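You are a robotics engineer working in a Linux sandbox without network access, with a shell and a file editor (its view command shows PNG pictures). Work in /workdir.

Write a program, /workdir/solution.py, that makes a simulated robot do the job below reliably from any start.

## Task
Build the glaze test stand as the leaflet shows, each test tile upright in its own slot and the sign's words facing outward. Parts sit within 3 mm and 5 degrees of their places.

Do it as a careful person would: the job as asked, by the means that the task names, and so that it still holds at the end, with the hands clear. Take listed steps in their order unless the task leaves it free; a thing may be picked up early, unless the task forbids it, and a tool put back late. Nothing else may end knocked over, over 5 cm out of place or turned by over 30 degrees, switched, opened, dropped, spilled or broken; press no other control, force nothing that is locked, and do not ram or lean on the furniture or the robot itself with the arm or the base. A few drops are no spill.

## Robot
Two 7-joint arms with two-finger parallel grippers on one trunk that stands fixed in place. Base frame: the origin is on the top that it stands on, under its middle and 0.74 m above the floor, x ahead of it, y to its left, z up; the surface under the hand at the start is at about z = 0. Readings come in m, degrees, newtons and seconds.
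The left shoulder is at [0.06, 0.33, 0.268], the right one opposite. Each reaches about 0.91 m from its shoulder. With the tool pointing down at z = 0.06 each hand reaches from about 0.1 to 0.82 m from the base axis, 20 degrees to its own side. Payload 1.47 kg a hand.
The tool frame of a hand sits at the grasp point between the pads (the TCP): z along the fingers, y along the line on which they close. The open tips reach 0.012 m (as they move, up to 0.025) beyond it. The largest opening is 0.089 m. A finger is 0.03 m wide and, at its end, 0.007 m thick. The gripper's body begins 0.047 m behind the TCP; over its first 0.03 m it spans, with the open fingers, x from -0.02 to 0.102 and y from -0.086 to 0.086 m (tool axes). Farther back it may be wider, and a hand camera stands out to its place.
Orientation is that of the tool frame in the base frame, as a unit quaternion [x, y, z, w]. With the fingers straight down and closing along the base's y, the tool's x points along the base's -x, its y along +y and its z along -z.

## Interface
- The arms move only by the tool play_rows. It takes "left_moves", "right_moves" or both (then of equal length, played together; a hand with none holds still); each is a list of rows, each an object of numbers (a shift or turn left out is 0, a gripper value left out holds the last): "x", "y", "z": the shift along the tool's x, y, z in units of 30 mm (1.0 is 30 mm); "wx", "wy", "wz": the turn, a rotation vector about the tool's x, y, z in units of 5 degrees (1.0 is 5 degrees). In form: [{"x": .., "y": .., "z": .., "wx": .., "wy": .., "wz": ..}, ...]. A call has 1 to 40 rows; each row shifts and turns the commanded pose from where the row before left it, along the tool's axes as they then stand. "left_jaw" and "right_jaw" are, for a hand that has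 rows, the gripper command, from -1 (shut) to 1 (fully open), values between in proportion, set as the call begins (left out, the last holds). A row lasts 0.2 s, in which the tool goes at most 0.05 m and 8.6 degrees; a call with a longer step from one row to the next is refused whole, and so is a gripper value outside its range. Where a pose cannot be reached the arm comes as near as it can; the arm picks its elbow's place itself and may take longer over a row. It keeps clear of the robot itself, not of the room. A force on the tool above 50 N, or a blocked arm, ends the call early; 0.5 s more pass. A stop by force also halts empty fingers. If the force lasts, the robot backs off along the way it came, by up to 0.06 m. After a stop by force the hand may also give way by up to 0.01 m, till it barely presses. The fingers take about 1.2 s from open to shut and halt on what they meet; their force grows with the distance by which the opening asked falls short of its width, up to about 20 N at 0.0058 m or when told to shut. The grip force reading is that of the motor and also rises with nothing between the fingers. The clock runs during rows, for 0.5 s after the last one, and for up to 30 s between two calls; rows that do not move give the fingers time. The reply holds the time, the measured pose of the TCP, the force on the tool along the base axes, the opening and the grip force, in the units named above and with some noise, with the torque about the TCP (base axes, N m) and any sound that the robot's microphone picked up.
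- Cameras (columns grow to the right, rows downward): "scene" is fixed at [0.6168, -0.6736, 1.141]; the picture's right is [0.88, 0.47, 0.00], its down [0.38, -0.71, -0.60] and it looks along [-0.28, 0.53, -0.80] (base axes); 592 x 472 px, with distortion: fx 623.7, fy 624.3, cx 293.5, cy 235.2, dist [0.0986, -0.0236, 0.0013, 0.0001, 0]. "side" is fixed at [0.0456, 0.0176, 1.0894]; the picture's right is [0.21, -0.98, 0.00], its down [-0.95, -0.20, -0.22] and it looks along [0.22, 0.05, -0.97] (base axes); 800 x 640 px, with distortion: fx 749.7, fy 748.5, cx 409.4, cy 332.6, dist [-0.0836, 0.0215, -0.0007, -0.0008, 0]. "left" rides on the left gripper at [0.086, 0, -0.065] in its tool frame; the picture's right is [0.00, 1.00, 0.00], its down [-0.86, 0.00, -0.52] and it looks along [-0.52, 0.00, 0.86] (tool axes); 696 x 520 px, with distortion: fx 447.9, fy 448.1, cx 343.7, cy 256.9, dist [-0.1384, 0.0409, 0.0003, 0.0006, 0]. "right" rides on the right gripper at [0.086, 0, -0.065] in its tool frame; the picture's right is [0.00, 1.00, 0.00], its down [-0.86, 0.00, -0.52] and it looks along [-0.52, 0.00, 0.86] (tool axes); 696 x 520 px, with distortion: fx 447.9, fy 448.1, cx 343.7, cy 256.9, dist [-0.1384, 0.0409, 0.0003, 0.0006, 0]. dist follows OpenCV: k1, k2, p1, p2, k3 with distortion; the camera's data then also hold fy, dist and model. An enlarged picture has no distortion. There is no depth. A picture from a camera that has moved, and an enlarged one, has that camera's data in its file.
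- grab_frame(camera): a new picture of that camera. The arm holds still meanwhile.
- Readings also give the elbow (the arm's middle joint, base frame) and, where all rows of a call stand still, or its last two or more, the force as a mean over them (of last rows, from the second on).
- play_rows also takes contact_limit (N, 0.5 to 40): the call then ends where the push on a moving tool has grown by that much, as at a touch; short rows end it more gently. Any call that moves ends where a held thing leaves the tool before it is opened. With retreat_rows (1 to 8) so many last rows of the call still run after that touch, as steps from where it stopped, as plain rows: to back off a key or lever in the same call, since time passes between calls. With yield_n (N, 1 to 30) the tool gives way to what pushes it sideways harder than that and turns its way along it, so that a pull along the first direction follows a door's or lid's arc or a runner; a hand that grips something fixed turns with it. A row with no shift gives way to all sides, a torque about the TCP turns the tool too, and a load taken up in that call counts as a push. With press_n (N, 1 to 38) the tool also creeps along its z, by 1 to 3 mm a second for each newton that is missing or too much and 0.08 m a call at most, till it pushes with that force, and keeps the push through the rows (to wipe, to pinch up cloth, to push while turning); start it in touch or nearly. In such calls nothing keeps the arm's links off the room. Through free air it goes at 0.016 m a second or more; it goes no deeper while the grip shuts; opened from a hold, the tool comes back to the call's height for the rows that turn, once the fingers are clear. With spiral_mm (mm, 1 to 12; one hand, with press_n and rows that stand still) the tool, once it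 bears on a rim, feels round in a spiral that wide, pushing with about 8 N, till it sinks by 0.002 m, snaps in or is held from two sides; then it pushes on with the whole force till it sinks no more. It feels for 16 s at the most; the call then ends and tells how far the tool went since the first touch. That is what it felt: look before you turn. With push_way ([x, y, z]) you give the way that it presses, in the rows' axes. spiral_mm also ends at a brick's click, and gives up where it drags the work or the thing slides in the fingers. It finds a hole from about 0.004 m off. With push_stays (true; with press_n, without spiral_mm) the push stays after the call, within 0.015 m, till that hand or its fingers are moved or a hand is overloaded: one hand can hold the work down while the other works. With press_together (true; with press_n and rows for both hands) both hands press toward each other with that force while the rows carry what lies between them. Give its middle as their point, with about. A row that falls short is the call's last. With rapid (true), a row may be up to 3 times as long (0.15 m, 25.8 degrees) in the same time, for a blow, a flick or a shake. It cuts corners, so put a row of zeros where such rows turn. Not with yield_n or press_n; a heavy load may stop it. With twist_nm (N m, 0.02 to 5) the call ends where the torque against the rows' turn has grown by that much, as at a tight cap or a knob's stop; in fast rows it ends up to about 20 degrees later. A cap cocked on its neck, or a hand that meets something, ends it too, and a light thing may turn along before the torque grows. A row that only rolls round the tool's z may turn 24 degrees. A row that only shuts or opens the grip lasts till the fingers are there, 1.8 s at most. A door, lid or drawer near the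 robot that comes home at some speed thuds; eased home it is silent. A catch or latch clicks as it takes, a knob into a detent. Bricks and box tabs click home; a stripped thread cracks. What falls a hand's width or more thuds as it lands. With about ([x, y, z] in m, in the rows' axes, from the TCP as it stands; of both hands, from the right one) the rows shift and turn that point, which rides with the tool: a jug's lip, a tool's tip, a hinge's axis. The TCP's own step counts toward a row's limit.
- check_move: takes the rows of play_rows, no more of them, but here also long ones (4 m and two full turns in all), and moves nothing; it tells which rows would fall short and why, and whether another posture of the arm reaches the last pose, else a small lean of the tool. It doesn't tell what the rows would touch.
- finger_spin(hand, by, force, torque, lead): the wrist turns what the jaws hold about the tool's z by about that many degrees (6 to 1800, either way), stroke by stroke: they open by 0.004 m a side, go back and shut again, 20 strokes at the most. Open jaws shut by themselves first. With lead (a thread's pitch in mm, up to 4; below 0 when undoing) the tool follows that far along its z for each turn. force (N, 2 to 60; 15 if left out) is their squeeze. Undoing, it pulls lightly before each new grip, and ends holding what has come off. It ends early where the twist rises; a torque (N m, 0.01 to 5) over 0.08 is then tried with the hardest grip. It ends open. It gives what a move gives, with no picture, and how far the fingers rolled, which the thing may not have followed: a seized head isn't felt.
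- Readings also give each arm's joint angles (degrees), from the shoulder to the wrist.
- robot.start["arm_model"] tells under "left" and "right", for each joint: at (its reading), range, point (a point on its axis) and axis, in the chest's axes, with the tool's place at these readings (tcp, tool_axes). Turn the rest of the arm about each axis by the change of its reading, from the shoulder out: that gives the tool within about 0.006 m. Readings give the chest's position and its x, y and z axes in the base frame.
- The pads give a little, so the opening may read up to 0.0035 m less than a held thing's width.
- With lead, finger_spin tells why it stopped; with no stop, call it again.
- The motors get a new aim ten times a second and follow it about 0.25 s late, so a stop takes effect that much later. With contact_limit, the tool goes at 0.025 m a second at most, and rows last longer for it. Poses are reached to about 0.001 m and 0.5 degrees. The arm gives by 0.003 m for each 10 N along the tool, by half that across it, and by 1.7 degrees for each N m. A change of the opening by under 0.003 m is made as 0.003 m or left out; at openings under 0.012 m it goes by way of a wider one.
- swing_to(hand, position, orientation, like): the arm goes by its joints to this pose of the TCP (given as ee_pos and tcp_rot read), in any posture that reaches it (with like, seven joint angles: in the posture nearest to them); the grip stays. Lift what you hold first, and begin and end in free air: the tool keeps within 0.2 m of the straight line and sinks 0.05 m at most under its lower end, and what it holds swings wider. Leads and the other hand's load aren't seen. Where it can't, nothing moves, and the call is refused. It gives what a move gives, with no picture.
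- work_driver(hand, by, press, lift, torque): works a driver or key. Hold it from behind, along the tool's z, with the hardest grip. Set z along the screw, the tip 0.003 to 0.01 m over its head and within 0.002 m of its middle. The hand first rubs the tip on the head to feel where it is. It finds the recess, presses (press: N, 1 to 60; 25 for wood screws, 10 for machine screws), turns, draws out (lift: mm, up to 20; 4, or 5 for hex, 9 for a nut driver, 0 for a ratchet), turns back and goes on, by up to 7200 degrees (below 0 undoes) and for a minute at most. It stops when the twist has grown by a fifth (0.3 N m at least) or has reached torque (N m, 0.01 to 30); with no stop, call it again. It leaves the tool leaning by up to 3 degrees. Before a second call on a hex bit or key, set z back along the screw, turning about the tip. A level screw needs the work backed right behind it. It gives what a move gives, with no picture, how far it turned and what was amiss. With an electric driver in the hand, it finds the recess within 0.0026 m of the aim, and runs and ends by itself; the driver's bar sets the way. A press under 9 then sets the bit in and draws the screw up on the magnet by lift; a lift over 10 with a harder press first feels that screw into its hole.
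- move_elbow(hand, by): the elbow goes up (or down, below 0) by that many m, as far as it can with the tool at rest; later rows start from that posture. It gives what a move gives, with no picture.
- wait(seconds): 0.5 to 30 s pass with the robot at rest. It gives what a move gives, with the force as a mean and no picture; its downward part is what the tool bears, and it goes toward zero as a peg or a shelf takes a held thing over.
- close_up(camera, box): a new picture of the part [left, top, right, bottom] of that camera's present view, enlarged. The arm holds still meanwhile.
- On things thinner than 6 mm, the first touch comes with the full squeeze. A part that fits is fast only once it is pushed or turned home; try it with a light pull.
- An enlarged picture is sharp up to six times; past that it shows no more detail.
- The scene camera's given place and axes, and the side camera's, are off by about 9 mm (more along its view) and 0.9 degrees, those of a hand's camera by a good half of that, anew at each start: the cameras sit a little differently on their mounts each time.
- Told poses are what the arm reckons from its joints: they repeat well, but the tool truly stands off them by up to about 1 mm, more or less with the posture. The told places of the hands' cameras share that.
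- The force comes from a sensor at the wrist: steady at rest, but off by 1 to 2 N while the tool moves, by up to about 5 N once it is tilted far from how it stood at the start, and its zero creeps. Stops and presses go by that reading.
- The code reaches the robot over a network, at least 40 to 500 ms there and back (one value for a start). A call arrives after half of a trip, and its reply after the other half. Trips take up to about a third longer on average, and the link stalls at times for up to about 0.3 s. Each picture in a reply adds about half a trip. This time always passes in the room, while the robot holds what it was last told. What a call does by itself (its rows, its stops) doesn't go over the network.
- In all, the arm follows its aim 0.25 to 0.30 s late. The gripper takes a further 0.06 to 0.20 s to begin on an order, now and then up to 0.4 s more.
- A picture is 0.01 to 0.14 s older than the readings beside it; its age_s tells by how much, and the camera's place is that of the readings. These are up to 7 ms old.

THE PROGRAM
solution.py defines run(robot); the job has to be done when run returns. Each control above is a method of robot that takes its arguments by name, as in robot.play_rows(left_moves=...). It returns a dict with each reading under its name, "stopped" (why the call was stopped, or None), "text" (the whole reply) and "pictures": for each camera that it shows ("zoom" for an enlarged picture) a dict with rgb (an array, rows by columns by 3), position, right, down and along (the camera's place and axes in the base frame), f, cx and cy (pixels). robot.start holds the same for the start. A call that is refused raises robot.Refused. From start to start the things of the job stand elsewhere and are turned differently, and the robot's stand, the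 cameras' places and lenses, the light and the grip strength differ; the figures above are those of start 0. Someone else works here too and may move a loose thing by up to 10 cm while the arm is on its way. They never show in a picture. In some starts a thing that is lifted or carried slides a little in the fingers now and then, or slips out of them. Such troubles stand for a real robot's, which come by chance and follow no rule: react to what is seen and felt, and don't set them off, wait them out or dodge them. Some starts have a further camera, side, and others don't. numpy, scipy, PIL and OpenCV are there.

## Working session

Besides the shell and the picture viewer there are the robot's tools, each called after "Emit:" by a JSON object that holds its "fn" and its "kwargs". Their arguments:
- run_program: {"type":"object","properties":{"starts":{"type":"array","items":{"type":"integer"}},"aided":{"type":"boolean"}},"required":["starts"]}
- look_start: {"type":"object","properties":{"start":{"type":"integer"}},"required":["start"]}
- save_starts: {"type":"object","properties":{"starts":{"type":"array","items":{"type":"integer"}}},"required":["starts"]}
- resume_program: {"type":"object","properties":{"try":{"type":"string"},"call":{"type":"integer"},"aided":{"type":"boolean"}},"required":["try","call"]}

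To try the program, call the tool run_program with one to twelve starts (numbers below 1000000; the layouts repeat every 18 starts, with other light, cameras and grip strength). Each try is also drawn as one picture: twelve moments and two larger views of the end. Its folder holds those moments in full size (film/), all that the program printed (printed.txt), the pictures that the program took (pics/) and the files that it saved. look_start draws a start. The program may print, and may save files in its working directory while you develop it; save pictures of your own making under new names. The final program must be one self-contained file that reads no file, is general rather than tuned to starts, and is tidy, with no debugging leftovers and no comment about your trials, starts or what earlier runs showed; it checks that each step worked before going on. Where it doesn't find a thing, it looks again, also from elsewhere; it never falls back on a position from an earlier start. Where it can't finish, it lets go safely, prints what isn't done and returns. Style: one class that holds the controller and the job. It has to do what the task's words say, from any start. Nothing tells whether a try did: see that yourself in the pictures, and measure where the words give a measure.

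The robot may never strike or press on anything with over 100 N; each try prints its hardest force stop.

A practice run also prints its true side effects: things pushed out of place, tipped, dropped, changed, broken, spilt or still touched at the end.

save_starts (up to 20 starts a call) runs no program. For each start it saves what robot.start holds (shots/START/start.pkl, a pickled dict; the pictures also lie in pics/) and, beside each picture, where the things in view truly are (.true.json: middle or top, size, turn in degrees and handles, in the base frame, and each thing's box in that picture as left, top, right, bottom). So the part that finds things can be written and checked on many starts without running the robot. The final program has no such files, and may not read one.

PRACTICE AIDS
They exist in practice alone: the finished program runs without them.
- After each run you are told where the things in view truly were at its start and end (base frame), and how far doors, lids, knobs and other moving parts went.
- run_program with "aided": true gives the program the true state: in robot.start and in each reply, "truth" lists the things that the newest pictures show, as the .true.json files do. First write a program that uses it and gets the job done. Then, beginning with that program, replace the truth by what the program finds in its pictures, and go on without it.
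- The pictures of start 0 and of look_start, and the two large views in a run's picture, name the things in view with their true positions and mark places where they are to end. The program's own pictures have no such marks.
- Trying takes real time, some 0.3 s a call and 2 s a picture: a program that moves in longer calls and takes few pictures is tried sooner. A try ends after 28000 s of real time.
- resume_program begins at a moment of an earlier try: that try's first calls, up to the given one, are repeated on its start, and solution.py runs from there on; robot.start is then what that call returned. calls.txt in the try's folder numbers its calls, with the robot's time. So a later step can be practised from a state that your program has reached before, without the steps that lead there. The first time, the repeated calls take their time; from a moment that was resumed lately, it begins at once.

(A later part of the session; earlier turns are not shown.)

View /workdir/v/a.png

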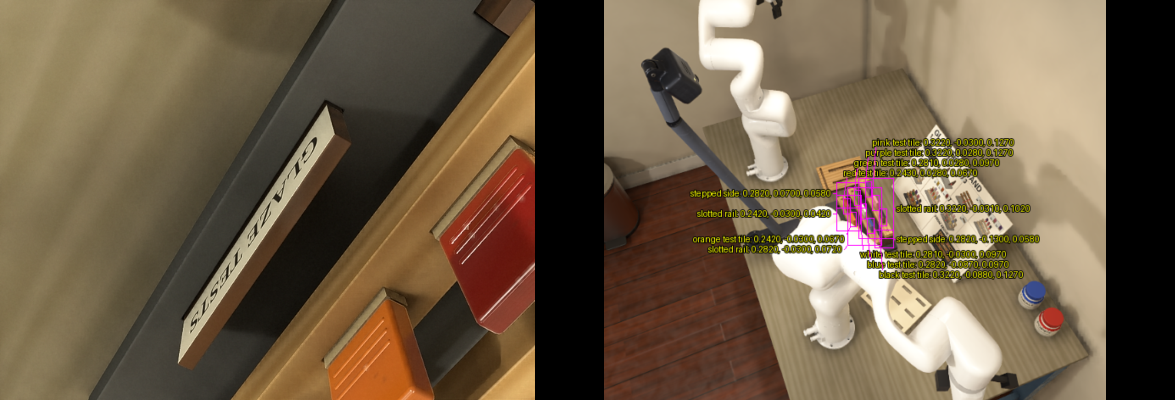

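```bash
cd /workdir && ./L 024_start312 318 372 150 | grep -v "jaw\|ELBOW\|fit " | head -24; echo; ./L 024_start316 338 350 150 | grep -v "jaw\|ELBOW\|fit " | head; echo; ./L 024_start309 110 126 150 | grep -v "jaw\|ELBOW\|fit " | head -8; echo; ./L 024_start322 96 104 170 | grep "PLAN\|STOP"; ./L 024_start322 343 382 150 | grep -v "jaw\|ELBOW\|fit " | head -16
```

```text
[318 720s] HELD sign ('place', 'block', 'left', 6, array([ 0. , 42.98, 39.4 ]), 32, 3.0, -0.35) 5.0s
[321 730s] grip sign 1 0.73 [-0.04 -0.51 -0.25 -0.06 0.06 0.07]
[321 730s] measure True [12.8 -1.65 48.49 -0.07 -0.06 -0.24]
[323 734s] grip sign 1 0.65 [ 0.17 -0.16 0.04 -0.1 0.02 0.13]
[323 734s] measure True [ 0.27 -0.31 12.31 -0.16 -0.03 0.44]
[325 736s] grip sign 1 0.62 [-0.07 -0.35 0. -0.05 0.15 -0.06]
[325 736s] measure False [-0.05 0.03 12.47 -0.18 -0.02 -0.08]
[325 736s] RESULT sign held
[329 750s] grip sign 88 0.76 [ 0. 1.25 36.03 -0. 179.98 2.49]
[330 758s] SHOWN sign True
[330 758s] HELD sign ('hand_over', '', 'left', 6, array([ 0.07, 42.32, 38.44]), 0, 3.0, -2.32) 5.2s
[333 772s] grip sign 1 0.66 [ 0.41 -0.98 -0.69 -0.13 -0.13 0.28]
[344 800s] HANDED sign True 6 [ 0. -42.06 40.85]
[344 800s] HELD sign ('hand_over', '', 'right', 6, array([ 0. , -41.34, 41.37]), 31, 3.0, -2.32) 4.9s
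[346 807s] grip sign 1 0.75 [ 0.13 0.4 0.04 -0.01 0. -0.04]
[357 834s] HANDED sign True 6 [ 0. 42.06 40.85]
[357 834s] HELD sign ('place', 'block', 'left', 6, array([ 0. , 42.33, 40.59]), 29, 3.0, 0.87) 4.2s
[359 843s] grip sign 1 0.68 [-0.04 0.93 -0.19 0.05 0.11 0.04]
[359 843s] measure True [12.48 -0.94 49. -0.01 -0.08 0.41]
[361 846s] grip sign 1 0.57 [0.11 0.49 0.1 0.04 0.05 0.08]
[361 846s] measure False [-0.48 -0.21 12.09 -0.01 -0.07 -0.08]
[361 846s] RESULT sign held
[365 860s] grip sign 88 0.74 [ 0.01 2.31 -2.32 -0. 3.01 -179.97]
[366 868s] SHOWN sign True

[339 890s] HELD sign ('place', 'plinth', 'left', 6, array([-0. , 28.66, 43.5 ]), 0, 3.0, 3.0) 0.0s
[342 895s] grip sign 1 0.65 [-0.05 0.35 -0.78 0.13 -0. -0.04]
[342 895s] measure True [-12.36 0.72 50.12 0.13 0.15 0.1 ]
[343 899s] STOP left stopped in row [ 0.62 -2.04 -1.48 -0.24 -0.05 -0. ] [-0.4, 0.4, 0.1] 4 
[343 899s] RESULT sign held
[347 910s] grip sign 88 0.79 [ 0. 1.73 -1.96 -0.01 -4.96 179.93]
[348 919s] SHOWN sign True
[348 919s] HELD sign ('place', 'plinth', 'left', 6, array([ 0.03, 29.28, 44.63]), 0, 3.0, 2.44) 0.0s
[350 923s] grip sign 1 0.85 [-0.04 -0.72 0.04 0.14 0. -0.15]
[350 923s] measure True [-12.81 -1.27 50.14 0.1 -0.03 0.01]

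[113 242s] HELD rail ('place', 'plinth', 'left', 28, array([ -0. , -30.01, 31.8 ]), 22, 3.0, 2.45) 0.0s
[116 248s] grip rail 4 0.22 [-0.26 -0.53 -7.32 -3.99 0.01 0.03]
[116 248s] measure False [-13. -0.13 55.19 -0.22 0.1 -0.36]
[116 248s] RESULT rail held
[120 258s] grip rail 44 0.75 [ -0. -7.47 -8.71 -22.35 -0. 0. ]
[121 266s] SHOWN rail True
[121 266s] HELD rail ('hand_over', '', 'left', 28, array([ -0. , -36.39, 28.75]), 0, 3.0, 1.93) 1.5s
[124 278s] grip rail 4 0.68 [ 0.12 0.66 -0.61 0.14 0.86 0.24]

[99 269s] STOP right [ 172.95 32.08 -146.83 0.2 0.53 -0.63] [-0.2, -0.1, -0.1] None [ 49.6 59.9 28.3 21.5 -19.1 100.8 87. ]
[102 289s] STOP right [ 148.84 24.83 -135.55 0.28 0.39 -0.74] [-0.1, 0.0, 0.1] None [ 53.2 59.9 19.4 22.2 -11.3 98.9 87.5]
[104 299s] PLAN rail ('place', 'plinth', 'left', 28, array([ 0. , -25.14, 30.3 ]), 12, 3.0, 2.3) 0.5s
[349 983s] LOST [196.4 54.9 74.7] time_s: 983.3 left_ee_pos: [0.1964, 0.0549, 0.0747] left_tcp_rot: [0.727, -0.687, 0.001, 0.003] left_force: [0.0, 0.
[349 983s] STOP left stopped in row [ 0.59 -0.47 -0.56 -0.17 0.32 0.16] [0.0, 0.1, 0.4] 12 
[356 999s] sight sign 25 0.38 43 [193.55 84.99 25.27] [ 0.07 -0.02 1. ]
[362 1032s] sight sign 16 0.39 76 [194.31 84.93 23.71] [ 0.01 -0. 1. ]
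[362 1032s] SEARCH sign True [194.23 84.93 23.71] up [-0. 0. 1.] read False 20s
[362 1032s] PLAN sign ('place', 'plinth', 'right', 6, array([ 0. , 29. , 43.14]), 0, 3.0, 1.47) 1.6s
[375 1075s] grip sign 88 0.78 [ 0. -1.12 0.67 -0. -0.16 180. ]
[376 1083s] SHOWN sign False
[380 1095s] grip sign 88 0.78 [ 0. -0.86 0.36 0.03 -0. -0. ]
[381 1104s] SHOWN sign True
[381 1104s] HELD sign ('place', 'plinth', 'right', 6, array([ -0. , -28.28, 41.52]), 0, 3.0, 1.43) 0.0s
```

```bash
cd /workdir && ./mk.sh && wc -l final.py solution.py && cat mk.sh && sed -n 1,420p final.py
```

```text
  1654 final.py
  1777 solution.py
  3431 total
#!/bin/bash
cd /workdir
cat src/a_head.py src/b_arm.py src/c_see.py src/d_find.py src/e_job.py > final.py
cat final.py devtools.py devrec.py devrun.py $1 > solution.py
python3 -m py_compile solution.py
"""Builds the glaze test stand with the two arms and their hand cameras.

Lengths are in mm, angles in degrees, poses are 4x4 matrices in the base frame.
A part's own frame sits in the middle of its foot, with x from the stand's front
to its back and y along the rails.
"""
import itertools
from functools import partial
from types import SimpleNamespace as Record

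import cv2
import numpy as np
from scipy.optimize import linear_sum_assignment
from scipy.spatial.transform import Rotation


def frame(x=0.0, y=0.0, z=0.0, yaw=0.0, pitch=0.0, roll=0.0):
    pose = np.eye(4)
    pose[:3, :3] = Rotation.from_euler("ZYX", [yaw, pitch, roll], degrees=True).as_matrix()
    pose[:3, 3] = x, y, z
    return pose


def step(vector):
    """The pose of a shift and a rotation vector."""
    pose = np.eye(4)
    pose[:3, :3] = Rotation.from_rotvec(vector[3:], degrees=True).as_matrix()
    pose[:3, 3] = vector[:3]
    return pose


def between(a, b):
    """The shift and rotation vector that lead from pose a to pose b, in a's axes."""
    pose = inverse(a) @ b
    return np.r_[pose[:3, 3], Rotation.from_matrix(pose[:3, :3]).as_rotvec(degrees=True)]


def inverse(pose):
    return np.linalg.inv(pose)


def apply(pose, points):
    return np.asarray(points, float) @ pose[:3, :3].T + pose[:3, 3]


def unit(vectors):
    return vectors / (np.linalg.norm(vectors, axis=-1, keepdims=True) + 1e-12)


def raised(pose, height):
    return frame(z=height) @ pose


def backed(tool, distance):
    """The tool lifted as steeply as the plane of its fingers allows."""
    return frame(*distance * unit(Z - tool[2, 1] * tool[:3, 1])) @ tool


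def about(pivot, change):
    """A change that is given in the axes of pivot, for poses in the base frame."""
    return pivot @ change @ inverse(pivot)


def heading(pose):
    return np.degrees(np.arctan2(-pose[0, 1], pose[1, 1]))


def slant(tool):
    """The angle between the fingers and straight down."""
    return np.degrees(np.arccos(np.clip(-tool[2, 2], -1, 1)))


def line(a, b, radius=0.0, outward=(0, 0, 0)):
    """An edge; one with a radius is the outline of a rounding on its outward side."""
    return np.r_[a, b, radius, outward].astype(float)


def outline(corners):
    return [line(a, b) for a, b in zip(corners, np.roll(corners, -1, 0))]


def rim(x, y, depth, width, z):
    signs = (-1, -1), (1, -1), (1, 1), (-1, 1)
    return outline([(x + i * depth / 2, y + j * width / 2, z) for i, j in signs])


def ring(x, y, radius, z):
    angles = np.arange(10) * np.pi / 5
    radius /= np.cos(np.pi / 10)
    return outline([(x + radius * np.cos(a), y + radius * np.sin(a), z) for a in angles])


def uprights(depth, width, low, high):
    return [line((*edge[:2], low), (*edge[:2], high)) for edge in rim(0, 0, depth, width, 0)]


def box(x, y, depth, width, low, high):
    return (x - depth / 2, y - width / 2, low), (x + depth / 2, y + width / 2, high)


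def corners(boxes):
    picks = np.array(list(itertools.product((0, 1), repeat=3)))
    return np.asarray(boxes, float)[:, picks, np.arange(3)].reshape(-1, 3)


def shape(boxes, edges, spacing, **more):
    """A model: solid boxes, and points along the edges that a camera can see."""
    points, rest = [], []
    for number, edge in enumerate(edges):
        a, b = edge[:3], edge[3:6]
        length = np.linalg.norm(b - a)
        count = max(1, int(length / spacing) - 1)
        points += list(np.linspace(a, b, count + 2)[1:-1])
        rest += [np.r_[(b - a) / length, edge[6:], number]] * count
    rest, boxes = np.array(rest), np.array(boxes, float)
    return Record(boxes=boxes, points=np.array(points), ways=rest[:, :3], radii=rest[:, 3],
                  outward=unit(rest[:, 4:7]), edges=rest[:, 7], spacing=spacing, **more)


def slab(depth, width, height, slots, spacing, extra=(), low=0.0):
    top = rim(0, 0, depth, width, height)
    for slot in slots:
        top += rim(*slot, height)
    edges = top + rim(0, 0, depth, width, low) + uprights(depth, width, low, height) + list(extra)
    return shape([box(0, 0, depth, width, 0, height)], edges, spacing, top=np.array(top))


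def stepped_side():
    profile = [(-60, CHAMFER), (-60, 26), (-20, 26), (-20, 56), (20, 56), (20, 86), (60, 86), (60, CHAMFER)]
    edges = [line((x, -5, z), (x, 5, z)) for x, z in profile]
    for y in (-5, 5):
        edges += outline([(x, y, z) for x, z in profile])
    boxes = []
    for x, z in STEPS:
        boxes += [box(x, 0, 40, 10, 0, z), box(x, 0, 5, 5, z, z + 15)]
        edges += [line((x, 0, z + 2), (x, 0, z + 13), 3.5, way)
                  for way in ((1, 0, 0), (-1, 0, 0), (0, 1, 0), (0, -1, 0))]
    return shape(boxes, edges, 1.5)


def test_tile():
    edges = rim(0, 0, 8, 34, CHAMFER) + uprights(8, 34, CHAMFER, 16) + rim(0, 0, 8, 34, 16)
    x, y, z, radius = 2.5, 15.5, 53.6, 1.4
    for i in (-1, 1):
        edges += [line((x * i, y * j, 18), (x * i, y * j, z), radius, (i, j, 0)) for j in (-1, 1)]
        edges += [line((x * i, -y, z), (x * i, y, z), radius, (i, 0, 1)),
                  line((-x, y * i, z), (x, y * i, z), radius, (0, i, 1))]
    return shape([box(0, 0, 8, 34, 0, 55)], edges, 1.0)


def leaflet():
    top = 135, 265
    sheet = outline([(0, -210, 0), (0, 210, 0), (top[0], 210, top[1]), (top[0], -210, top[1])])
    shares = np.linspace(0, 1, 13)
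    return shape([((a * top[0], -210, a * top[1]), (195, 210, b * top[1]))
                  for a, b in zip(shares, shares[1:])], sheet, 12.0)


def finger_outlines():
    edges = []
    for s in (-1, 1):
        edges += [line((11, s * 44.35, 10.48), (-11, s * 44.35, 10.48)),
                  line((-13.73, s * 44.35, 7), (-13.73, s * 44.35, -16)),
                  line((15, s * 47.0, 11.29), (15, s * 50.7, 11.29)),
                  line((15, s * 52.62, 8), (15, s * 52.62, -1)),
                  line((9, s * 58.0, 0), (9, s * 58.1, -16))]
    return shape(np.zeros((0, 2, 3)), edges, 0.6)


def fingertip(opening):
    """How far the fingers reach beyond the TCP."""
    return 12 + 55 * (np.cos(np.arcsin((opening / 2 - 8.9) / 55)) - 0.7644)


def gripper_boxes(opening):
    h, tip = opening / 2, fingertip(opening)
    boxes = [((-22, -52, -130), (30, 52, -47)), ((-58, -16, -118), (-32, 16, -80)),
             ((30, -14, -135), (110, 14, -64)), ((-48, -48, -300), (48, 48, -130))]
    for x, inner, outer, low, high in ((16, 0, 7, tip - 38, tip), (8.5, 7, 14, tip - 38, tip - 10),
                                       (14, 2, 19, tip - 56, tip - 36), (7, 14, 34, -50, tip - 52),
                                       (7, 30, min(53, 86 - h), -55, -38)):
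        boxes += [((-x, h + inner, low), (x, h + outer, high)),
                  ((-x, -h - outer, low), (x, -h - inner, high))]
    return np.array(boxes, float)


def solids(pose, boxes):
    """Boxes as rows of middle, three axes and half sizes."""
    boxes = np.asarray(boxes, float).reshape(-1, 2, 3)
    rows = np.empty((len(boxes), 5, 3))
    rows[:, 0], rows[:, 1:4] = apply(pose, boxes.mean(1)), pose[:3, :3].T
    rows[:, 4] = (boxes[:, 1] - boxes[:, 0]) / 2
    return rows


def gap(these, those):
    """A lower bound of the distance between two sets of solids; below 0 they overlap."""
    apart = np.linalg.norm(these[:, None, 0] - those[None, :, 0], axis=2)
    apart -= np.linalg.norm(these[:, 4], axis=1)[:, None] + np.linalg.norm(those[:, 4], axis=1)
    i, j = np.nonzero(apart < 30)
    if not len(i):
        return 30.0
    a, b = these[i], those[j]
    crossed = np.cross(a[:, 1:4, None], b[:, None, 1:4]).reshape(-1, 9, 3)
    axes = np.concatenate([a[:, 1:4], b[:, 1:4], unit(crossed)], 1)
    room = np.abs(axes @ (a[:, 0] - b[:, 0])[..., None])
    for solid in (a, b):
        room -= np.abs(axes @ solid[:, 1:4].transpose(0, 2, 1)) @ solid[:, 4, :, None]
    room[np.linalg.norm(axes, axis=2) < 0.5] = -np.inf
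    return min(30.0, room.max(1).min())


def hidden(points, eye, blockers):
    """Which of the points lie behind one of the solids."""
    if not len(blockers) or not len(points):
        return np.zeros(len(points), bool)
    origin = np.einsum("bij,bj->bi", blockers[:, 1:4], eye - blockers[:, 0])
    rays = np.einsum("bij,nj->nbi", blockers[:, 1:4], points - eye) + 1e-9
    a, b = (-blockers[:, 4] - origin) / rays, (blockers[:, 4] - origin) / rays
    enter, leave = np.minimum(a, b).max(2), np.maximum(a, b).min(2)
    return ((enter < leave) & (enter > 0) & (enter < 1)).any(1)


def grasps(kind):
    """Ways to hold a part, best first; each has the tool's pose in the part's frame."""
    found, boxes = [], SHAPES[kind].boxes
    for ups, across, width, tips, spots, cost in GRIPS[kind]:
        for up, tip, spot, pitch, way in itertools.product(ups, tips, np.array(spots), PITCHES, (across, -across)):
            pose = np.eye(4)
            pose[:3, :3] = np.c_[np.cross(up, way), way, -up]
            pose[:3, 3] = spot + up * (((corners(boxes) - spot) @ up).min() + tip + 15 * np.sin(np.radians(abs(pitch))))
            pose = pose @ frame(pitch=pitch) @ frame(z=-fingertip(width))
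            if gap(solids(pose, gripper_boxes(width)[:4]), solids(np.eye(4), boxes)) > 3:
                found.append(Record(pose=pose, width=width, cost=cost + 0.01 * abs(pitch) + 0.05 * (tip - tips[0])
                                    + 0.015 * abs(np.linalg.norm(spot) - np.linalg.norm(spots[0]))))
    return sorted(found, key=lambda grasp: grasp.cost)


def altered(record, **changes):
    return Record(**{**vars(record), **changes})


def camera_pose(picture):
    pose = np.eye(4)
    axes = np.stack([picture[key] for key in ("right", "down", "along")], 1)
    pose[:3, :3] = Rotation.from_matrix(axes).as_matrix()
    pose[:3, 3] = 1000 * np.array(picture["position"])
    return pose


def bare(view):
    """The view without the things that hide others in it."""
    return altered(view, scene=[], hands=view.hands[:0])


def lens_matrix(view):
    return np.array([[view.f, 0, view.centre[0]], [0, view.f, view.centre[1]], [0, 0, 1]])


def overhead(view, spot, size):
    """The picture as seen straight down from the same place, with 1 mm a pixel on the table."""
    flat = altered(view, pose=frame(*view.pose[:3, 3], roll=180), f=view.pose[2, 3], centre=np.zeros(2))
    flat.centre = size / 2 - project(flat, spot)
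    warp = lens_matrix(view) @ (inverse(view.pose) @ flat.pose)[:3, :3] @ inverse(lens_matrix(flat))
    flat.image = warped(view.image, warp, size)
    return flat


def warped(image, warp, size):
    return cv2.warpPerspective(image, warp, (size, size), flags=cv2.INTER_LINEAR | cv2.WARP_INVERSE_MAP,
                               borderMode=cv2.BORDER_REPLICATE)


def edge_maps(image, count):
    """How clear an edge each pixel lies on, from 0 to 1, for so many directions across it."""
    floor = (0.4 * (cv2.blur(image, (3, 3)).mean(2) + 40)) ** 2
    dx, dy = cv2.Sobel(image, -1, 1, 0), cv2.Sobel(image, -1, 0, 1)
    slopes = [((float(np.cos(a)) * dx + float(np.sin(a)) * dy) ** 2).sum(2) for a in np.arange(count) * np.pi / count]
    return [slope / (slope + 4 * slopes[k - count // 2] + floor) for k, slope in enumerate(slopes)]


def project(view, points):
    local = apply(inverse(view.pose), points)
    return view.centre + view.f * local[..., :2] / np.maximum(local[..., 2:], 1.0)


def sample(image, pixels):
    grid = pixels.reshape(len(pixels), -1, 2).astype(np.float32)
    values = cv2.remap(image, grid, None, cv2.INTER_LINEAR, borderMode=cv2.BORDER_REPLICATE)
    return values.reshape(pixels.shape[:-1] + image.shape[2:])


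def contrasts(colours):
    """Colours without the cast, brightness and contrast that they share."""
    colours = colours - colours.mean(0)
    return colours / colours.std()


X, Y, Z = np.eye(3)
CHAMFER = 1.8
STEPS = (-40, 26), (0, 56), (40, 86)
SLOTS = 58, 0, -58
ROWS = ("red", "orange", "yellow"), ("green", "white", "blue"), ("purple", "pink", "black")
SLOT_FLOOR = 7
SIDE_SEATS = [frame(12, y, SLOT_FLOOR) for y in (-100, 100)]
RAIL_SEATS = [frame(12 + x, 0, SLOT_FLOOR + z) for x, z in STEPS]
TILE_SEATS = [frame(0, y, 6) for y in SLOTS]
SIGN_SEAT = frame(-68, 0, SLOT_FLOOR)
BLOCK_SEATS = [("side", frame(15, -28, 6)), ("side", frame(15, 28, 6)), ("sign", frame(-71, 0, 6))]
SETTER_SEATS = [("tile", frame(x, y, 6)) for x in (-52, 0, 52) for y in SLOTS]

SHAPES = {
    "plinth": slab(166, 250, 18, [(12, -100, 121.2, 11.2), (12, 100, 121.2, 11.2),
                                  (-68, 0, 7.2, 101.2)], 2.0),
    "block": slab(170, 116, 15, [(15, -28, 122.4, 12), (15, 28, 122.4, 12), (-71, 0, 8, 102.4)], 2.5),
    "setter": slab(140, 176, 15, [(x, y, 10.3, 36.4) for x in (-52, 0, 52) for y in SLOTS], 2.5),
    "rail": slab(28, 228, 18, [(0, y, 9.2, 35.2) for y in SLOTS], 1.5,
                 [edge for y in (-100, 100) for z in (0, 18) for edge in ring(0, y, 4.3, z)]),
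    "sign": slab(6, 100, 36, [], 0.8, [line((-3, y, 12), (3, y, 12)) for y in (-50, 50)]
                 + [line((-3, -50, 12), (-3, 50, 12))], CHAMFER),
    "side": stepped_side(),
    "tile": test_tile(),
    "leaflet": leaflet(),
    "fingers": finger_outlines(),
}

GLAZES = {"red": (170, 85, 80), "orange": (210, 110, 65), "yellow": (200, 165, 70),
          "green": (75, 115, 75), "white": (200, 198, 195), "blue": (90, 105, 160),
          "purple": (100, 65, 125), "pink": (200, 125, 155), "black": (75, 75, 75)}

GRIPS = {  # axes that may point up, closing axis, width, heights of the fingertips, spots, cost
    "side": [([Z], Y, 10, [38], [(12, 0, 0), (0, 0, 0), (24, 0, 0)], 0),
             ([Y, -Y], X, 80, [-4, 1.2], [(20, 0, 41)], 0),
             ([Y, -Y], Z, 56, [-4, 1.2], [(-21, 0, 28)], 0.5),
             ([X, -X, -Z], Y, 10, [80], [(20, 0, 18)], 0.5)],
    "rail": [([Z, -Z], X, 28, [3], [(0, y, 0) for y in (0, -20, 20, -45, 45)], 0),
             ([X, -X], Z, 18, [10], [(0, y, 9) for y in (0, -45, 45)], 0),
             ([Y, -Y], X, 28, [195], [(0, 0, 9)], 0.5)],
    "tile": [([Z, -Z], Y, 34, [26, 33], [(0, 0, 0)], 0),
             ([Z, -Z], X, 8, [33], [(0, 0, 0)], 0.8),
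             ([X, -X], Y, 34, [-4, 1], [(0, 0, z) for z in (10, 4, 28, 45)], 0),
             ([X, -X], Z, 55, [-4, 1], [(0, 0, 27.5)], 0.5),
             ([Y, -Y], X, 8, [14], [(0, 0, z) for z in (8, 28, 45)], 0),
             ([Y, -Y], Z, 55, [14], [(0, 0, 27.5)], 0.5)],
    "sign": [([Z, -Z], X, 6, [12, 18.5, 21], [(0, y, 0) for y in (-29, 29)], 0),
             ([X, -X], Z, 36, [-4, 0.8], [(0, y, 18) for y in (-20, 20, -35, 35)], 0),
             ([Y, -Y], X, 6, [75], [(0, 0, 18)], 0),
             ([Y, -Y], Z, 36, [75], [(0, 0, 18)], 0.5)],
}
PITCHES = 0, 6, -6, 12, -12, 22, -22, 32, -32
GRASPS = {kind: grasps(kind) for kind in GRIPS}

HANDS = "left", "right"
OTHER = {"left": "right", "right": "left"}
SIDE = {"left": -1, "right": 1}
DOWN = frame(pitch=180)
CAMERA_TILT = 31.13
CAMERA_MOUNT = frame(86.6, 0, -65, pitch=-CAMERA_TILT) @ frame(yaw=90)
WIDEST = 88.7
LOOKOUTS = (("right", 280, -200), ("left", 280, 330), ("left", 300, 50), ("right", 300, -420),
            ("left", 380, 480), ("right", 400, -100), ("left", 200, 200), ("right", 200, -250))
RESTS = {"left": frame(220, 690, 400, 200) @ DOWN, "right": frame(220, -690, 400, 160) @ DOWN}
SEARCHES = ((0, 0, 310, 25), (0, 0, 420, 15), (0, 200, 420, 25), (0, -200, 420, 25),  # x, y, distance, evidence
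            (-160, 0, 420, 25), (140, 0, 420, 25), (0, 0, 270, 4))
NUDGES = 0, 0, 1.2, -1.2, 2.2, -2.2
MEETING = 380, 0, 370
ROW_KEYS = "x", "y", "z", "wx", "wy", "wz"
ROW_UNITS = np.array([30, 30, 30, 5, 5, 5])


class StandBuilder:
    """The controller of both arms and the job."""

    def __init__(self, robot):
        self.robot = robot
        self.reply = robot.start
        self.arms = robot.start["arm_model"]
        self.lens = {hand: robot.start["pictures"][hand] for hand in HANDS}
        self.chest = np.eye(4)
        self.chest[:3, 3] = 1000 * np.array(robot.start["chest position"])
        self.aim = {hand: self.tool(hand) for hand in HANDS}
        self.told = {hand: self.told_mount(hand) for hand in HANDS}
        self.mount = dict(self.told)
        self.random = np.random.default_rng(0)
        self.parts = []
        self.leaflet, self.plinth, self.block, self.setter = map(self.add, ("leaflet", "plinth", "block", "setter"))
        self.undone = 2 * ["side"] + 3 * ["rail"] + [f"{glaze} tile" for glaze in GLAZES] + ["sign"]
        self.table = solids(np.eye(4), [box(400, 0, 1600, 2400, -40, 0)])
        self.fixtures = solids(np.eye(4), [box(0, 0, 130, 130, 0, 600)] + [
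            box(*self.shoulder(hand)[:2], 130, 130, 0, 330) for hand in HANDS])

    # Arms

    def tool(self, hand):
        pose = np.eye(4)
        pose[:3, :3] = Rotation.from_quat(self.reply[f"{hand}_tcp_rot"]).as_matrix()
        pose[:3, 3] = 1000 * np.array(self.reply[f"{hand}_ee_pos"])
        return pose

    def opening(self, hand):
        return 1000 * self.reply[f"{hand}_opening"]

    def joints(self, hand):
        return np.array(self.reply[f"{hand}_joint angles"], float)

    def shoulder(self, hand):
        return apply(self.chest, 1000 * np.array(self.arms[hand]["point"][0]))

    def bearing(self, hand, pose):
        dx, dy, _ = pose[:3, 3] - self.shoulder(hand)
        return np.degrees(np.arctan2(dy, dx))

    def wrist_turn(self, hand, pose):
        """The hand's heading against the arm's; the wrist cannot pass through 0 or 360."""
        return (heading(pose) - self.bearing(hand, pose)) % 360

    def forward(self, hand, joints):
        """The tool's pose at these joint angles, and each joint's point and axis."""
        arm, pose, points, axes = self.arms[hand], self.chest, [], []
        for angle, point, axis in zip(joints - arm["at"], 1000 * np.array(arm["point"]), arm["axis"]):
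```

```bash
cd /workdir && sed -n 420,800p final.py
```

```text
        for angle, point, axis in zip(joints - arm["at"], 1000 * np.array(arm["point"]), arm["axis"]):
            points.append(apply(pose, point))
            axes.append(pose[:3, :3] @ axis)
            turn = step(np.r_[0, 0, 0, angle * unit(np.array(axis))])
            turn[:3, 3] = point - turn[:3, :3] @ point
            pose = pose @ turn
        tool = np.eye(4)
        tool[:3, :3], tool[:3, 3] = np.array(arm["tool_axes"]).T, 1000 * np.array(arm["tcp"])
        return pose @ tool, np.array(points), np.array(axes)

    def crowding(self, hand, tool):
        """The shift that takes the hand and its camera clear of the other arm's shoulder."""
        offsets = (apply(tool, [(0, 0, 0), (0, 0, -150), (110, 0, -100)]) - self.shoulder(OTHER[hand])) * (1, 1, 0)
        lacks = np.maximum(0, (170, 215, 158) - np.linalg.norm(offsets, axis=1))
        return lacks.max() * unit(offsets[lacks.argmax()])

    def posture(self, hand, goal):
        """Joint angles for a pose with the elbow up, or None if it is out of easy reach."""
        if self.crowding(hand, goal).any():
            return None
        side = SIDE[hand]
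        joints = np.array([side * self.bearing(hand, goal), -10, 0, 120, 0, 65,
                           side * (180 - self.wrist_turn(hand, goal))], float)
        free = [0, 1, 3, 4, 5, 6]
        for _ in range(30):
            pose, points, axes = self.forward(hand, joints)
            miss = (between(pose, goal).reshape(2, 3) @ pose[:3, :3].T).ravel() * [1, 1, 1, 4, 4, 4]
            if np.abs(miss).max() < 0.5:
                low, high = np.array(self.arms[hand]["range"]).T
                margin = np.minimum(joints - low, high - joints)
                return joints if (margin > [10, 10, 0, 4, 15, 8, 20]).all() else None
            slopes = np.c_[np.radians(np.cross(axes, pose[:3, 3] - points)), 4 * axes][free].T
            change = np.linalg.solve(slopes.T @ slopes + 0.01 * np.eye(6), slopes.T @ miss)
            joints[free] += change * min(1, 20 / np.abs(change).max())
        return None

    def path(self, hand, start, goal, pace=40.0):
        """Poses from start to goal, turning the way round that the wrist allows.

        A short way is straight; a long one bends round the shoulder.
        """
        turn = (heading(goal) - heading(start) + 180) % 360 - 180
        sweep = self.bearing(hand, goal) - self.bearing(hand, start)
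        if abs(turn) > 15 or abs(turn - sweep) > 45:
            by_joint = 180 - SIDE[hand] * self.joints(hand)[6]
            wound = by_joint + (self.wrist_turn(hand, start) - by_joint + 180) % 360 - 180
            turn += 360 * round((self.wrist_turn(hand, goal) - wound + sweep - turn) / 360)
        tilt = between(frame(yaw=turn) @ start, goal)[3:]
        if np.linalg.norm(goal[:2, 3] - start[:2, 3]) < 120:
            sweep = 0.0
        centre = self.shoulder(hand)
        a, b = start[:3, 3] - centre, apply(frame(yaw=-sweep), goal[:3, 3] - centre)
        length = np.hypot(np.linalg.norm(b - a), np.radians(sweep) * np.linalg.norm([a[:2], b[:2]], axis=1).max())
        count, poses = int(np.ceil(max(1, length / pace, (abs(turn) + np.linalg.norm(tilt)) / 8))), []
        for share in np.arange(1, count + 1) / count:
            pose = frame(yaw=share * turn) @ start @ step(np.r_[0, 0, 0, share * tilt])
            pose[:3, 3] = centre + apply(frame(yaw=share * sweep), a + share * (b - a))
            poses.append(frame(*self.crowding(hand, pose)) @ pose)
        return poses

    def play(self, hand, poses, opening=None, **options):
        """Moves through the poses. True if nothing stopped the hand."""
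        if opening is not None:
            options[f"{hand}_jaw"] = float(np.clip(2 * opening / WIDEST - 1, -1, 1))
        poses = list(poses)
        while poses:
            rows, length = [], 0.0
            while poses and len(rows) < 40:
                change = between(self.aim[hand], poses[0])
                count = np.ceil(max(1, np.linalg.norm(change[:3]) / 48, np.linalg.norm(change[3:]) / 8.4))
                self.aim[hand] = poses.pop(0) if count == 1 else self.aim[hand] @ step(change / count)
                rows.append({key: float(v) for key, v in zip(ROW_KEYS, change / count / ROW_UNITS) if abs(v) > 1e-7})
                length += np.linalg.norm(change[:3]) / count
            self.reply = self.robot.play_rows(**{f"{hand}_moves": rows}, **options)
            miss = np.abs(between(self.aim[hand], self.tool(hand))).max()
            stopped = self.lost_load(hand) or self.reply["stopped"] or miss > 3 + length / 100
            if stopped or length > 60:
                self.aim[hand] = self.tool(hand)
            if stopped:
                return False
        return True

    def lost_load(self, hand):
        """Notices when the held part has slipped out of the fingers."""
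        part = self.held(hand)
        if part is None or self.opening(hand) > part.width - 3.5:
            return False
        part.pose, part.hand, part.known, part.fallen = self.tool(hand) @ part.grip, None, False, True
        return True

    def move(self, hand, *goals, pace=40.0, **options):
        poses = [self.aim[hand]]
        for goal in goals:
            poses += self.path(hand, poses[-1], goal, pace) + [goal]
        return self.play(hand, poses[1:], **options)

    def set_jaw(self, hand, opening):
        self.play(hand, [self.aim[hand]] * 3, opening)

    def elbow_lean(self, hand):
        """How far the elbow has swung aside from its highest place."""
        elbow, wrist = np.array([1000 * np.array(self.reply[f"{hand}_elbow"]),
                                 apply(self.tool(hand), (0, 0, -150))]) - self.shoulder(hand)
        aside = unit(np.cross(wrist, Z))
        return np.degrees(np.arctan2(abs(elbow @ aside), elbow @ unit(np.cross(aside, wrist))))

    def raise_elbow(self, hand):
        """True if the elbow is upright, or could be raised."""
        if self.elbow_lean(hand) > 30:
            self.reply = self.robot.move_elbow(hand=hand, by=0.3)
            self.aim[hand] = self.tool(hand)
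        return self.elbow_lean(hand) < 45

    def swing(self, hand, goal):
        """Goes by the joints to a pose in free air, in the posture with the elbow up."""
        joints = self.posture(hand, goal)
        if joints is None:
            return False
        try:
            self.reply = self.robot.swing_to(
                hand=hand, position=list(goal[:3, 3] / 1000), like=list(joints),
                orientation=list(Rotation.from_matrix(goal[:3, :3]).as_quat()))
        except self.robot.Refused:
            return False
        self.aim[hand] = self.tool(hand)
        return not self.reply["stopped"]

    # Cameras

    def told_mount(self, hand):
        """Where on the hand the robot reckons its camera to be."""
        told = inverse(self.tool(hand)) @ camera_pose(self.lens[hand])
        return told if np.abs(between(CAMERA_MOUNT, told)).max() > 1.5 else CAMERA_MOUNT

    def look(self, hand, points=None, margin=12):
        """A picture from a hand camera, enlarged to the given points."""
        lens = self.lens[hand]
        size = np.array(lens["rgb"].shape[1::-1])
        low, high = np.zeros(2), size
        if points is not None:
            local = apply(inverse(self.tool(hand) @ self.mount[hand]), points)
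            rays = np.clip(local[:, :2] / np.maximum(local[:, 2:], 1.0), -1.0, 1.0)
            squared = (rays ** 2).sum(1, keepdims=True)
            rays *= 1 + lens["dist"][0] * squared + lens["dist"][1] * squared ** 2
            pixels = np.clip(lens["f"] * rays + (lens["cx"], lens["cy"]), 0, size)
            extent = size * np.clip(((np.ptp(pixels, axis=0) + 2 * margin) / size).max(), 1 / 6, 1)
            low = np.clip((pixels.min(0) + pixels.max(0) - extent) / 2, 0, size - extent)
            high = low + extent
        reply = self.robot.close_up(camera=hand, box=[int(v) for v in (*low, *high)])
        picture = reply["pictures"]["zoom"]
        tool = self.aim[hand] = camera_pose(picture) @ inverse(self.told[hand])
        for part in self.parts:
            if part.hand == hand:
                part.pose = tool @ part.grip
        other = OTHER[hand]
        hands = np.concatenate([solids(tool, np.delete(gripper_boxes(self.opening(hand)), 2, 0)),
                                solids(self.tool(other), gripper_boxes(self.opening(other)))])
        return Record(image=cv2.GaussianBlur(picture["rgb"].astype(np.float32), (0, 0), 0.7),
                      f=picture["f"], centre=np.array([picture["cx"], picture["cy"]]),
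                      pose=tool @ self.mount[hand], tool=tool, hands=hands, scene=self.parts)

    def bodies(self, parts):
        return np.concatenate([np.zeros((0, 5, 3))]
                              + [solids(part.pose, SHAPES[part.kind].boxes) for part in parts])

    def in_sight(self, view, points, parts):
        """Which of these points on the parts the picture shows."""
        own = self.bodies(parts)
        own[:, 4] -= 0.05
        others = [p for p in view.scene if p.known and not any(p is q for q in parts)]
        others = np.concatenate([self.bodies(others), view.hands])
        others[:, 4] += 1.0
        pixels = project(view, points)
        seen = ((pixels > 4) & (pixels < np.array(view.image.shape[1::-1]) - 5)).all(1)
        seen[seen] = ~hidden(points[seen], view.pose[:3, 3], np.concatenate([own, others]))
        return seen

    def visible_edges(self, view, parts, most=None):
        """Points on the parts' edges that the picture shows, and the edges' directions in it.

        With most, they are thinned to that many, such that short edges count like long ones.
        """
        found = []
        for number, part in enumerate(parts):
            model = SHAPES[part.kind]
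            points = apply(part.pose, model.points)
            ways, outward = model.ways @ part.pose[:3, :3].T, model.outward @ part.pose[:3, :3].T
            across = np.cross(ways, unit(points - view.pose[:3, 3]))
            facing = (unit(across) * outward).sum(1)
            bulge = unit(across) * (np.sign(facing) * model.radii)[:, None]
            usable = ((model.radii == 0) | (np.abs(facing) > 0.707)) & (np.linalg.norm(across, axis=1) > 0.25)
            found.append(np.c_[points + bulge, model.spacing * ways, bulge, model.edges + 1000 * number][usable])
        found = np.concatenate(found)
        found = found[self.in_sight(view, found[:, :3] + 0.5 * found[:, 6:9], parts)]
        points = found[:, :3]
        ways = project(view, points + found[:, 3:6]) - project(view, points)
        if most is None:
            return points, unit(ways)
        _, first, edge, count = np.unique(found[:, 9], return_index=True, return_inverse=True, return_counts=True)
        rate = np.minimum(np.linalg.norm(ways, axis=1) / 5, 10 / count[edge])
        rank = np.arange(len(points)) - first[edge]
        keep = np.nonzero(np.round((rank + 1) * rate) > np.round(rank * rate))[0]
        if len(keep) > most:
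            keep = keep[np.linspace(0, len(keep) - 1, most).astype(int)]
        return points[keep], unit(ways[keep])

    def screened(self, view, part):
        """Whether other parts hide much of this one, or too little of it shows anyway."""
        seen, unscreened = (len(self.visible_edges(v, [part], 500)[0]) for v in (view, altered(view, scene=[])))
        return seen < max(16, 0.7 * unscreened)

    def edge_clues(self, view, parts, base, spread, reach, most):
        """For points on the parts' edges: how they shift in the picture as the pose changes,
        and the offsets and strengths of the picture's edges near them."""
        points, along = self.visible_edges(view, parts, most)
        if len(points) < 5:
            return np.zeros((0, 6)), np.zeros((0, 5)), np.zeros((0, 5))
        pixels, normal = project(view, points), along[:, ::-1] * (1, -1)
        slopes = np.stack([((project(view, apply(about(base, step(change)), points)) - pixels) * normal).sum(1) * 100
                           for change in np.diag(spread) / 100], 1)
        if reach is None:
            reach = np.clip(2.5 * np.percentile(np.linalg.norm(slopes, axis=1), 90), 8, 160)
        stride = max(0.5, reach / 60)
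        image = view.image if stride < 1 else cv2.GaussianBlur(view.image, (0, 0), 0.6 * stride)
        offsets = np.arange(-reach - 2 * stride, reach + 2.1 * stride, stride)
        across = pixels[:, None] + offsets[:, None] * normal[:, None]
        profile = np.mean([sample(image, across + k * max(1.0, stride) * along[:, None])
                           for k in (-3, -1.5, 0, 1.5, 3)], 0)
        span = max(1, round(1 / stride))
        change = np.linalg.norm(profile[:, 2 * span:] - profile[:, :-2 * span], axis=2)
        contrast = change / (profile[:, span:-span].mean(2) + 40)
        before, here, after = change[:, :-2], change[:, 1:-1], change[:, 2:]
        peaks = np.where((here >= before) & (here > after), contrast[:, 1:-1], 0)
        fine = np.clip(0.5 * (before - after) / (before - 2 * here + after - 1e-6), -0.5, 0.5)
        best = np.argsort(-peaks, axis=1)[:, :5]
        offsets = np.take_along_axis(offsets[span + 1:-span - 1] + stride * fine, best, 1)
        peaks = np.take_along_axis(peaks, best, 1) ** 2
        return slopes, offsets, peaks / (peaks + 0.08 ** 2)

    def fit(self, views, parts, spread, base=None):
        """Moves the parts as one until their edges meet those in the pictures.

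        spread is the uncertainty of shift and turn in the axes of base (by default level ones
        at the first part's middle). Returns the count of visible edge points and the share of
        them that were found.
        """
        base = frame(*self.middle(parts[0])) if base is None else base
        local = [inverse(base) @ part.pose for part in parts]
        spread, total = np.array(spread, float), np.zeros(6)
        for reach, tries, most in ((None, 150, 220), (8.0, 1, 500), (4.0, 1, 500)):
            clues = [self.edge_clues(view, parts, base, spread, reach, most) for view in views]
            slopes, offsets, strengths = (np.concatenate(c) for c in zip(*clues))
            if len(slopes) < 12:
                return Record(share=0.0, count=0)
            guesses = self.random.normal(size=(tries, 6)) * np.linspace(0, 1.5, tries)[:, None]
            widest = max(2.0, np.abs(offsets).max() / 12)
            for width in np.geomspace(widest, max(1.0, widest / 6), 7):
                misses = offsets - (guesses @ slopes.T)[..., None]
                weights = strengths * np.exp(-0.5 * (misses / width) ** 2)
                nearest = weights.argmax(2)[..., None]
                weights, misses = (np.take_along_axis(v, nearest, 2)[..., 0] for v in (weights, misses))
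                weighted = weights[:, None] * slopes.T / width ** 2
                pull = (weighted @ misses[..., None])[..., 0] - guesses - total
                guesses += np.linalg.solve(weighted @ slopes + np.eye(6), pull[..., None])[..., 0]
            best = (weights.sum(1) - 0.5 * ((guesses + total) ** 2).sum(1)).argmax()
            total += guesses[best]
            base = base @ step(guesses[best] * spread)
            for part, pose in zip(parts, local):
                part.pose = base @ pose
        return Record(share=weights[best].mean(), count=len(slopes))

    def pads(self, part):
        return self.tool(part.hand) @ frame(z=fingertip(part.width) - 9)

    def fit_held(self, view, part, poses, spread):
        """Fits a held part from each pose, keeps the best match between the pads and returns its share."""
        pads, fits = self.pads(part), []
        for pose in poses:
            part.pose = pose
            fit = self.fit([view], [part], spread, pads)
            if fit.count and gap(solids(pads, [box(0, 0, 26, 1, -25, 9)]), self.bodies([part])) < 0:
                fits.append(altered(fit, pose=part.pose))
        best = max(fits, key=lambda fit: fit.count * (fit.share - 0.5), default=Record(share=0, pose=poses[0]))
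        part.pose = best.pose
        return best.share

    def track(self, view, part, spread):
        """Refines where a part stands with its load; its place is unknown if the picture disagrees."""
        group = self.with_load(part)
        for member in group[1:]:
            member.pose = member.on.pose @ member.seat
        least = 0.3 if part.fallen else 0.58 if part.kind == "rail" else 0.4
        part.known = self.fit([view], group, (spread, spread, 0, 0, 0, spread / 2)).share > least
        return part.known

    def viewpoint(self, hand, point, distance, yaw, tilt):
        """The tool pose from which the camera looks at a point."""
        camera = frame(yaw=yaw, pitch=tilt) @ DOWN @ self.mount[hand]
        camera[:3, 3] = np.array(point) - distance * camera[:3, 2]
        return camera @ inverse(self.mount[hand])

    def fit_fingers(self, views, mount, spread):
        fingers = Record(kind="fingers", pose=np.eye(4))
        fit = self.fit([altered(bare(view), pose=mount) for view in views], [fingers], spread, mount)
        return fit.share, inverse(fingers.pose) @ mount

    def calibrate(self, hand):
        """Finds how the camera sits on the hand from the outlines of the open fingers."""
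        view = self.look(hand)
        fits = [self.fit_fingers([view], CAMERA_MOUNT @ frame(z=z), (4, 4, 4, 0.3, 0.3, 0.5))
                for z in (0, 7, -7, 14, -14, 21, -21)]
        self.mount[hand] = max(fits, key=lambda fit: fit[0])[1]
        tips = [corners([box(0, y, 30, 16, -16, 13)]) for y in (-52, 52)]
        views = [self.look(hand, apply(self.tool(hand), points)) for points in tips]
        share, self.mount[hand] = self.fit_fingers(views, self.mount[hand], (1, 1, 1, 0.5, 0.5, 0.5))
        return view if share > 0.65 else None

    def level_camera(self, hand):
        """Removes the tilt left in the camera's mount: it shifts the plinth opposite ways
        when seen from opposite sides."""
        plinth, seen = self.plinth, []
        for yaw in (180, 0):
            goal = self.viewpoint(hand, plinth.pose[:3, 3], 400, yaw, 25)
            if self.posture(hand, goal) is None or not self.travel(hand, goal):
                return
            view = self.look(hand, self.outline_of(plinth))
            if self.fit([view], [plinth], (4, 4, 0, 0, 0, 1)).share < 0.5:
                return
            seen.append(plinth.pose)
        middle = seen[0] @ step(between(*seen) / 2)
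        plinth.pose = middle
        if self.fit([view], [plinth], (0, 0, 0, 0.4, 0.4, 0), view.tool).share > 0.5:
            self.mount[hand] = inverse(view.tool) @ middle @ inverse(plinth.pose) @ view.pose
        plinth.pose = middle

    def outline_of(self, *parts):
        return np.concatenate([apply(part.pose, corners(SHAPES[part.kind].boxes)) for part in parts])

    def middle(self, part):
        return self.outline_of(part).mean(0)

    def colour(self, view, part, points):
        """A list with the logarithm of the middle colour at these points, empty if they are hidden."""
        points = apply(part.pose, points)
        points = points[self.in_sight(view, points, [part])]
        if len(points) < 6:
            return []
        return [np.log(np.median(sample(view.image, project(view, points)), axis=0).ravel() + 8)]


    # Finding things

    def add(self, kind, on=None, seat=None):
        pose = np.eye(4) if on is None else on.pose @ seat
        part = Record(kind=kind, name=kind, pose=pose, on=on, seat=seat, hand=None,
                      known=False, fallen=False, sure=True)
        self.parts.append(part)
        return part

    def with_load(self, part):
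        """A part and all that stands on it."""
        return [part] + [top for p in self.parts if p.on is part for top in self.with_load(p)]

    def root(self, part):
        return part if part.on is None else self.root(part.on)

    def relocate(self, parts, pose):
        change = pose @ inverse(parts[0].pose)
        for part in parts:
            part.pose = change @ part.pose

    def likely_places(self, view, kind, count):
        """Where on the table the edges of a flat part's top match the picture best."""
        top, cell, half = SHAPES[kind].top, 2.0, 230
        eye, along = view.pose[:3, 3], view.pose[:3, 2]
        middle = eye + along * (top[0, 2] - eye[2]) / along[2]
        extent = (np.abs(top[:, :2]).max(0) / cell).astype(int) + 2
        kernels = np.zeros((2, *(2 * extent[::-1] + 1)), np.float32)
        for edge in top:
            a, b = (tuple(int(v) for v in np.round(end / cell + extent)) for end in (edge[:2], edge[3:5]))
            cv2.line(kernels[int(a[1] == b[1])], a, b, 1.0)
```

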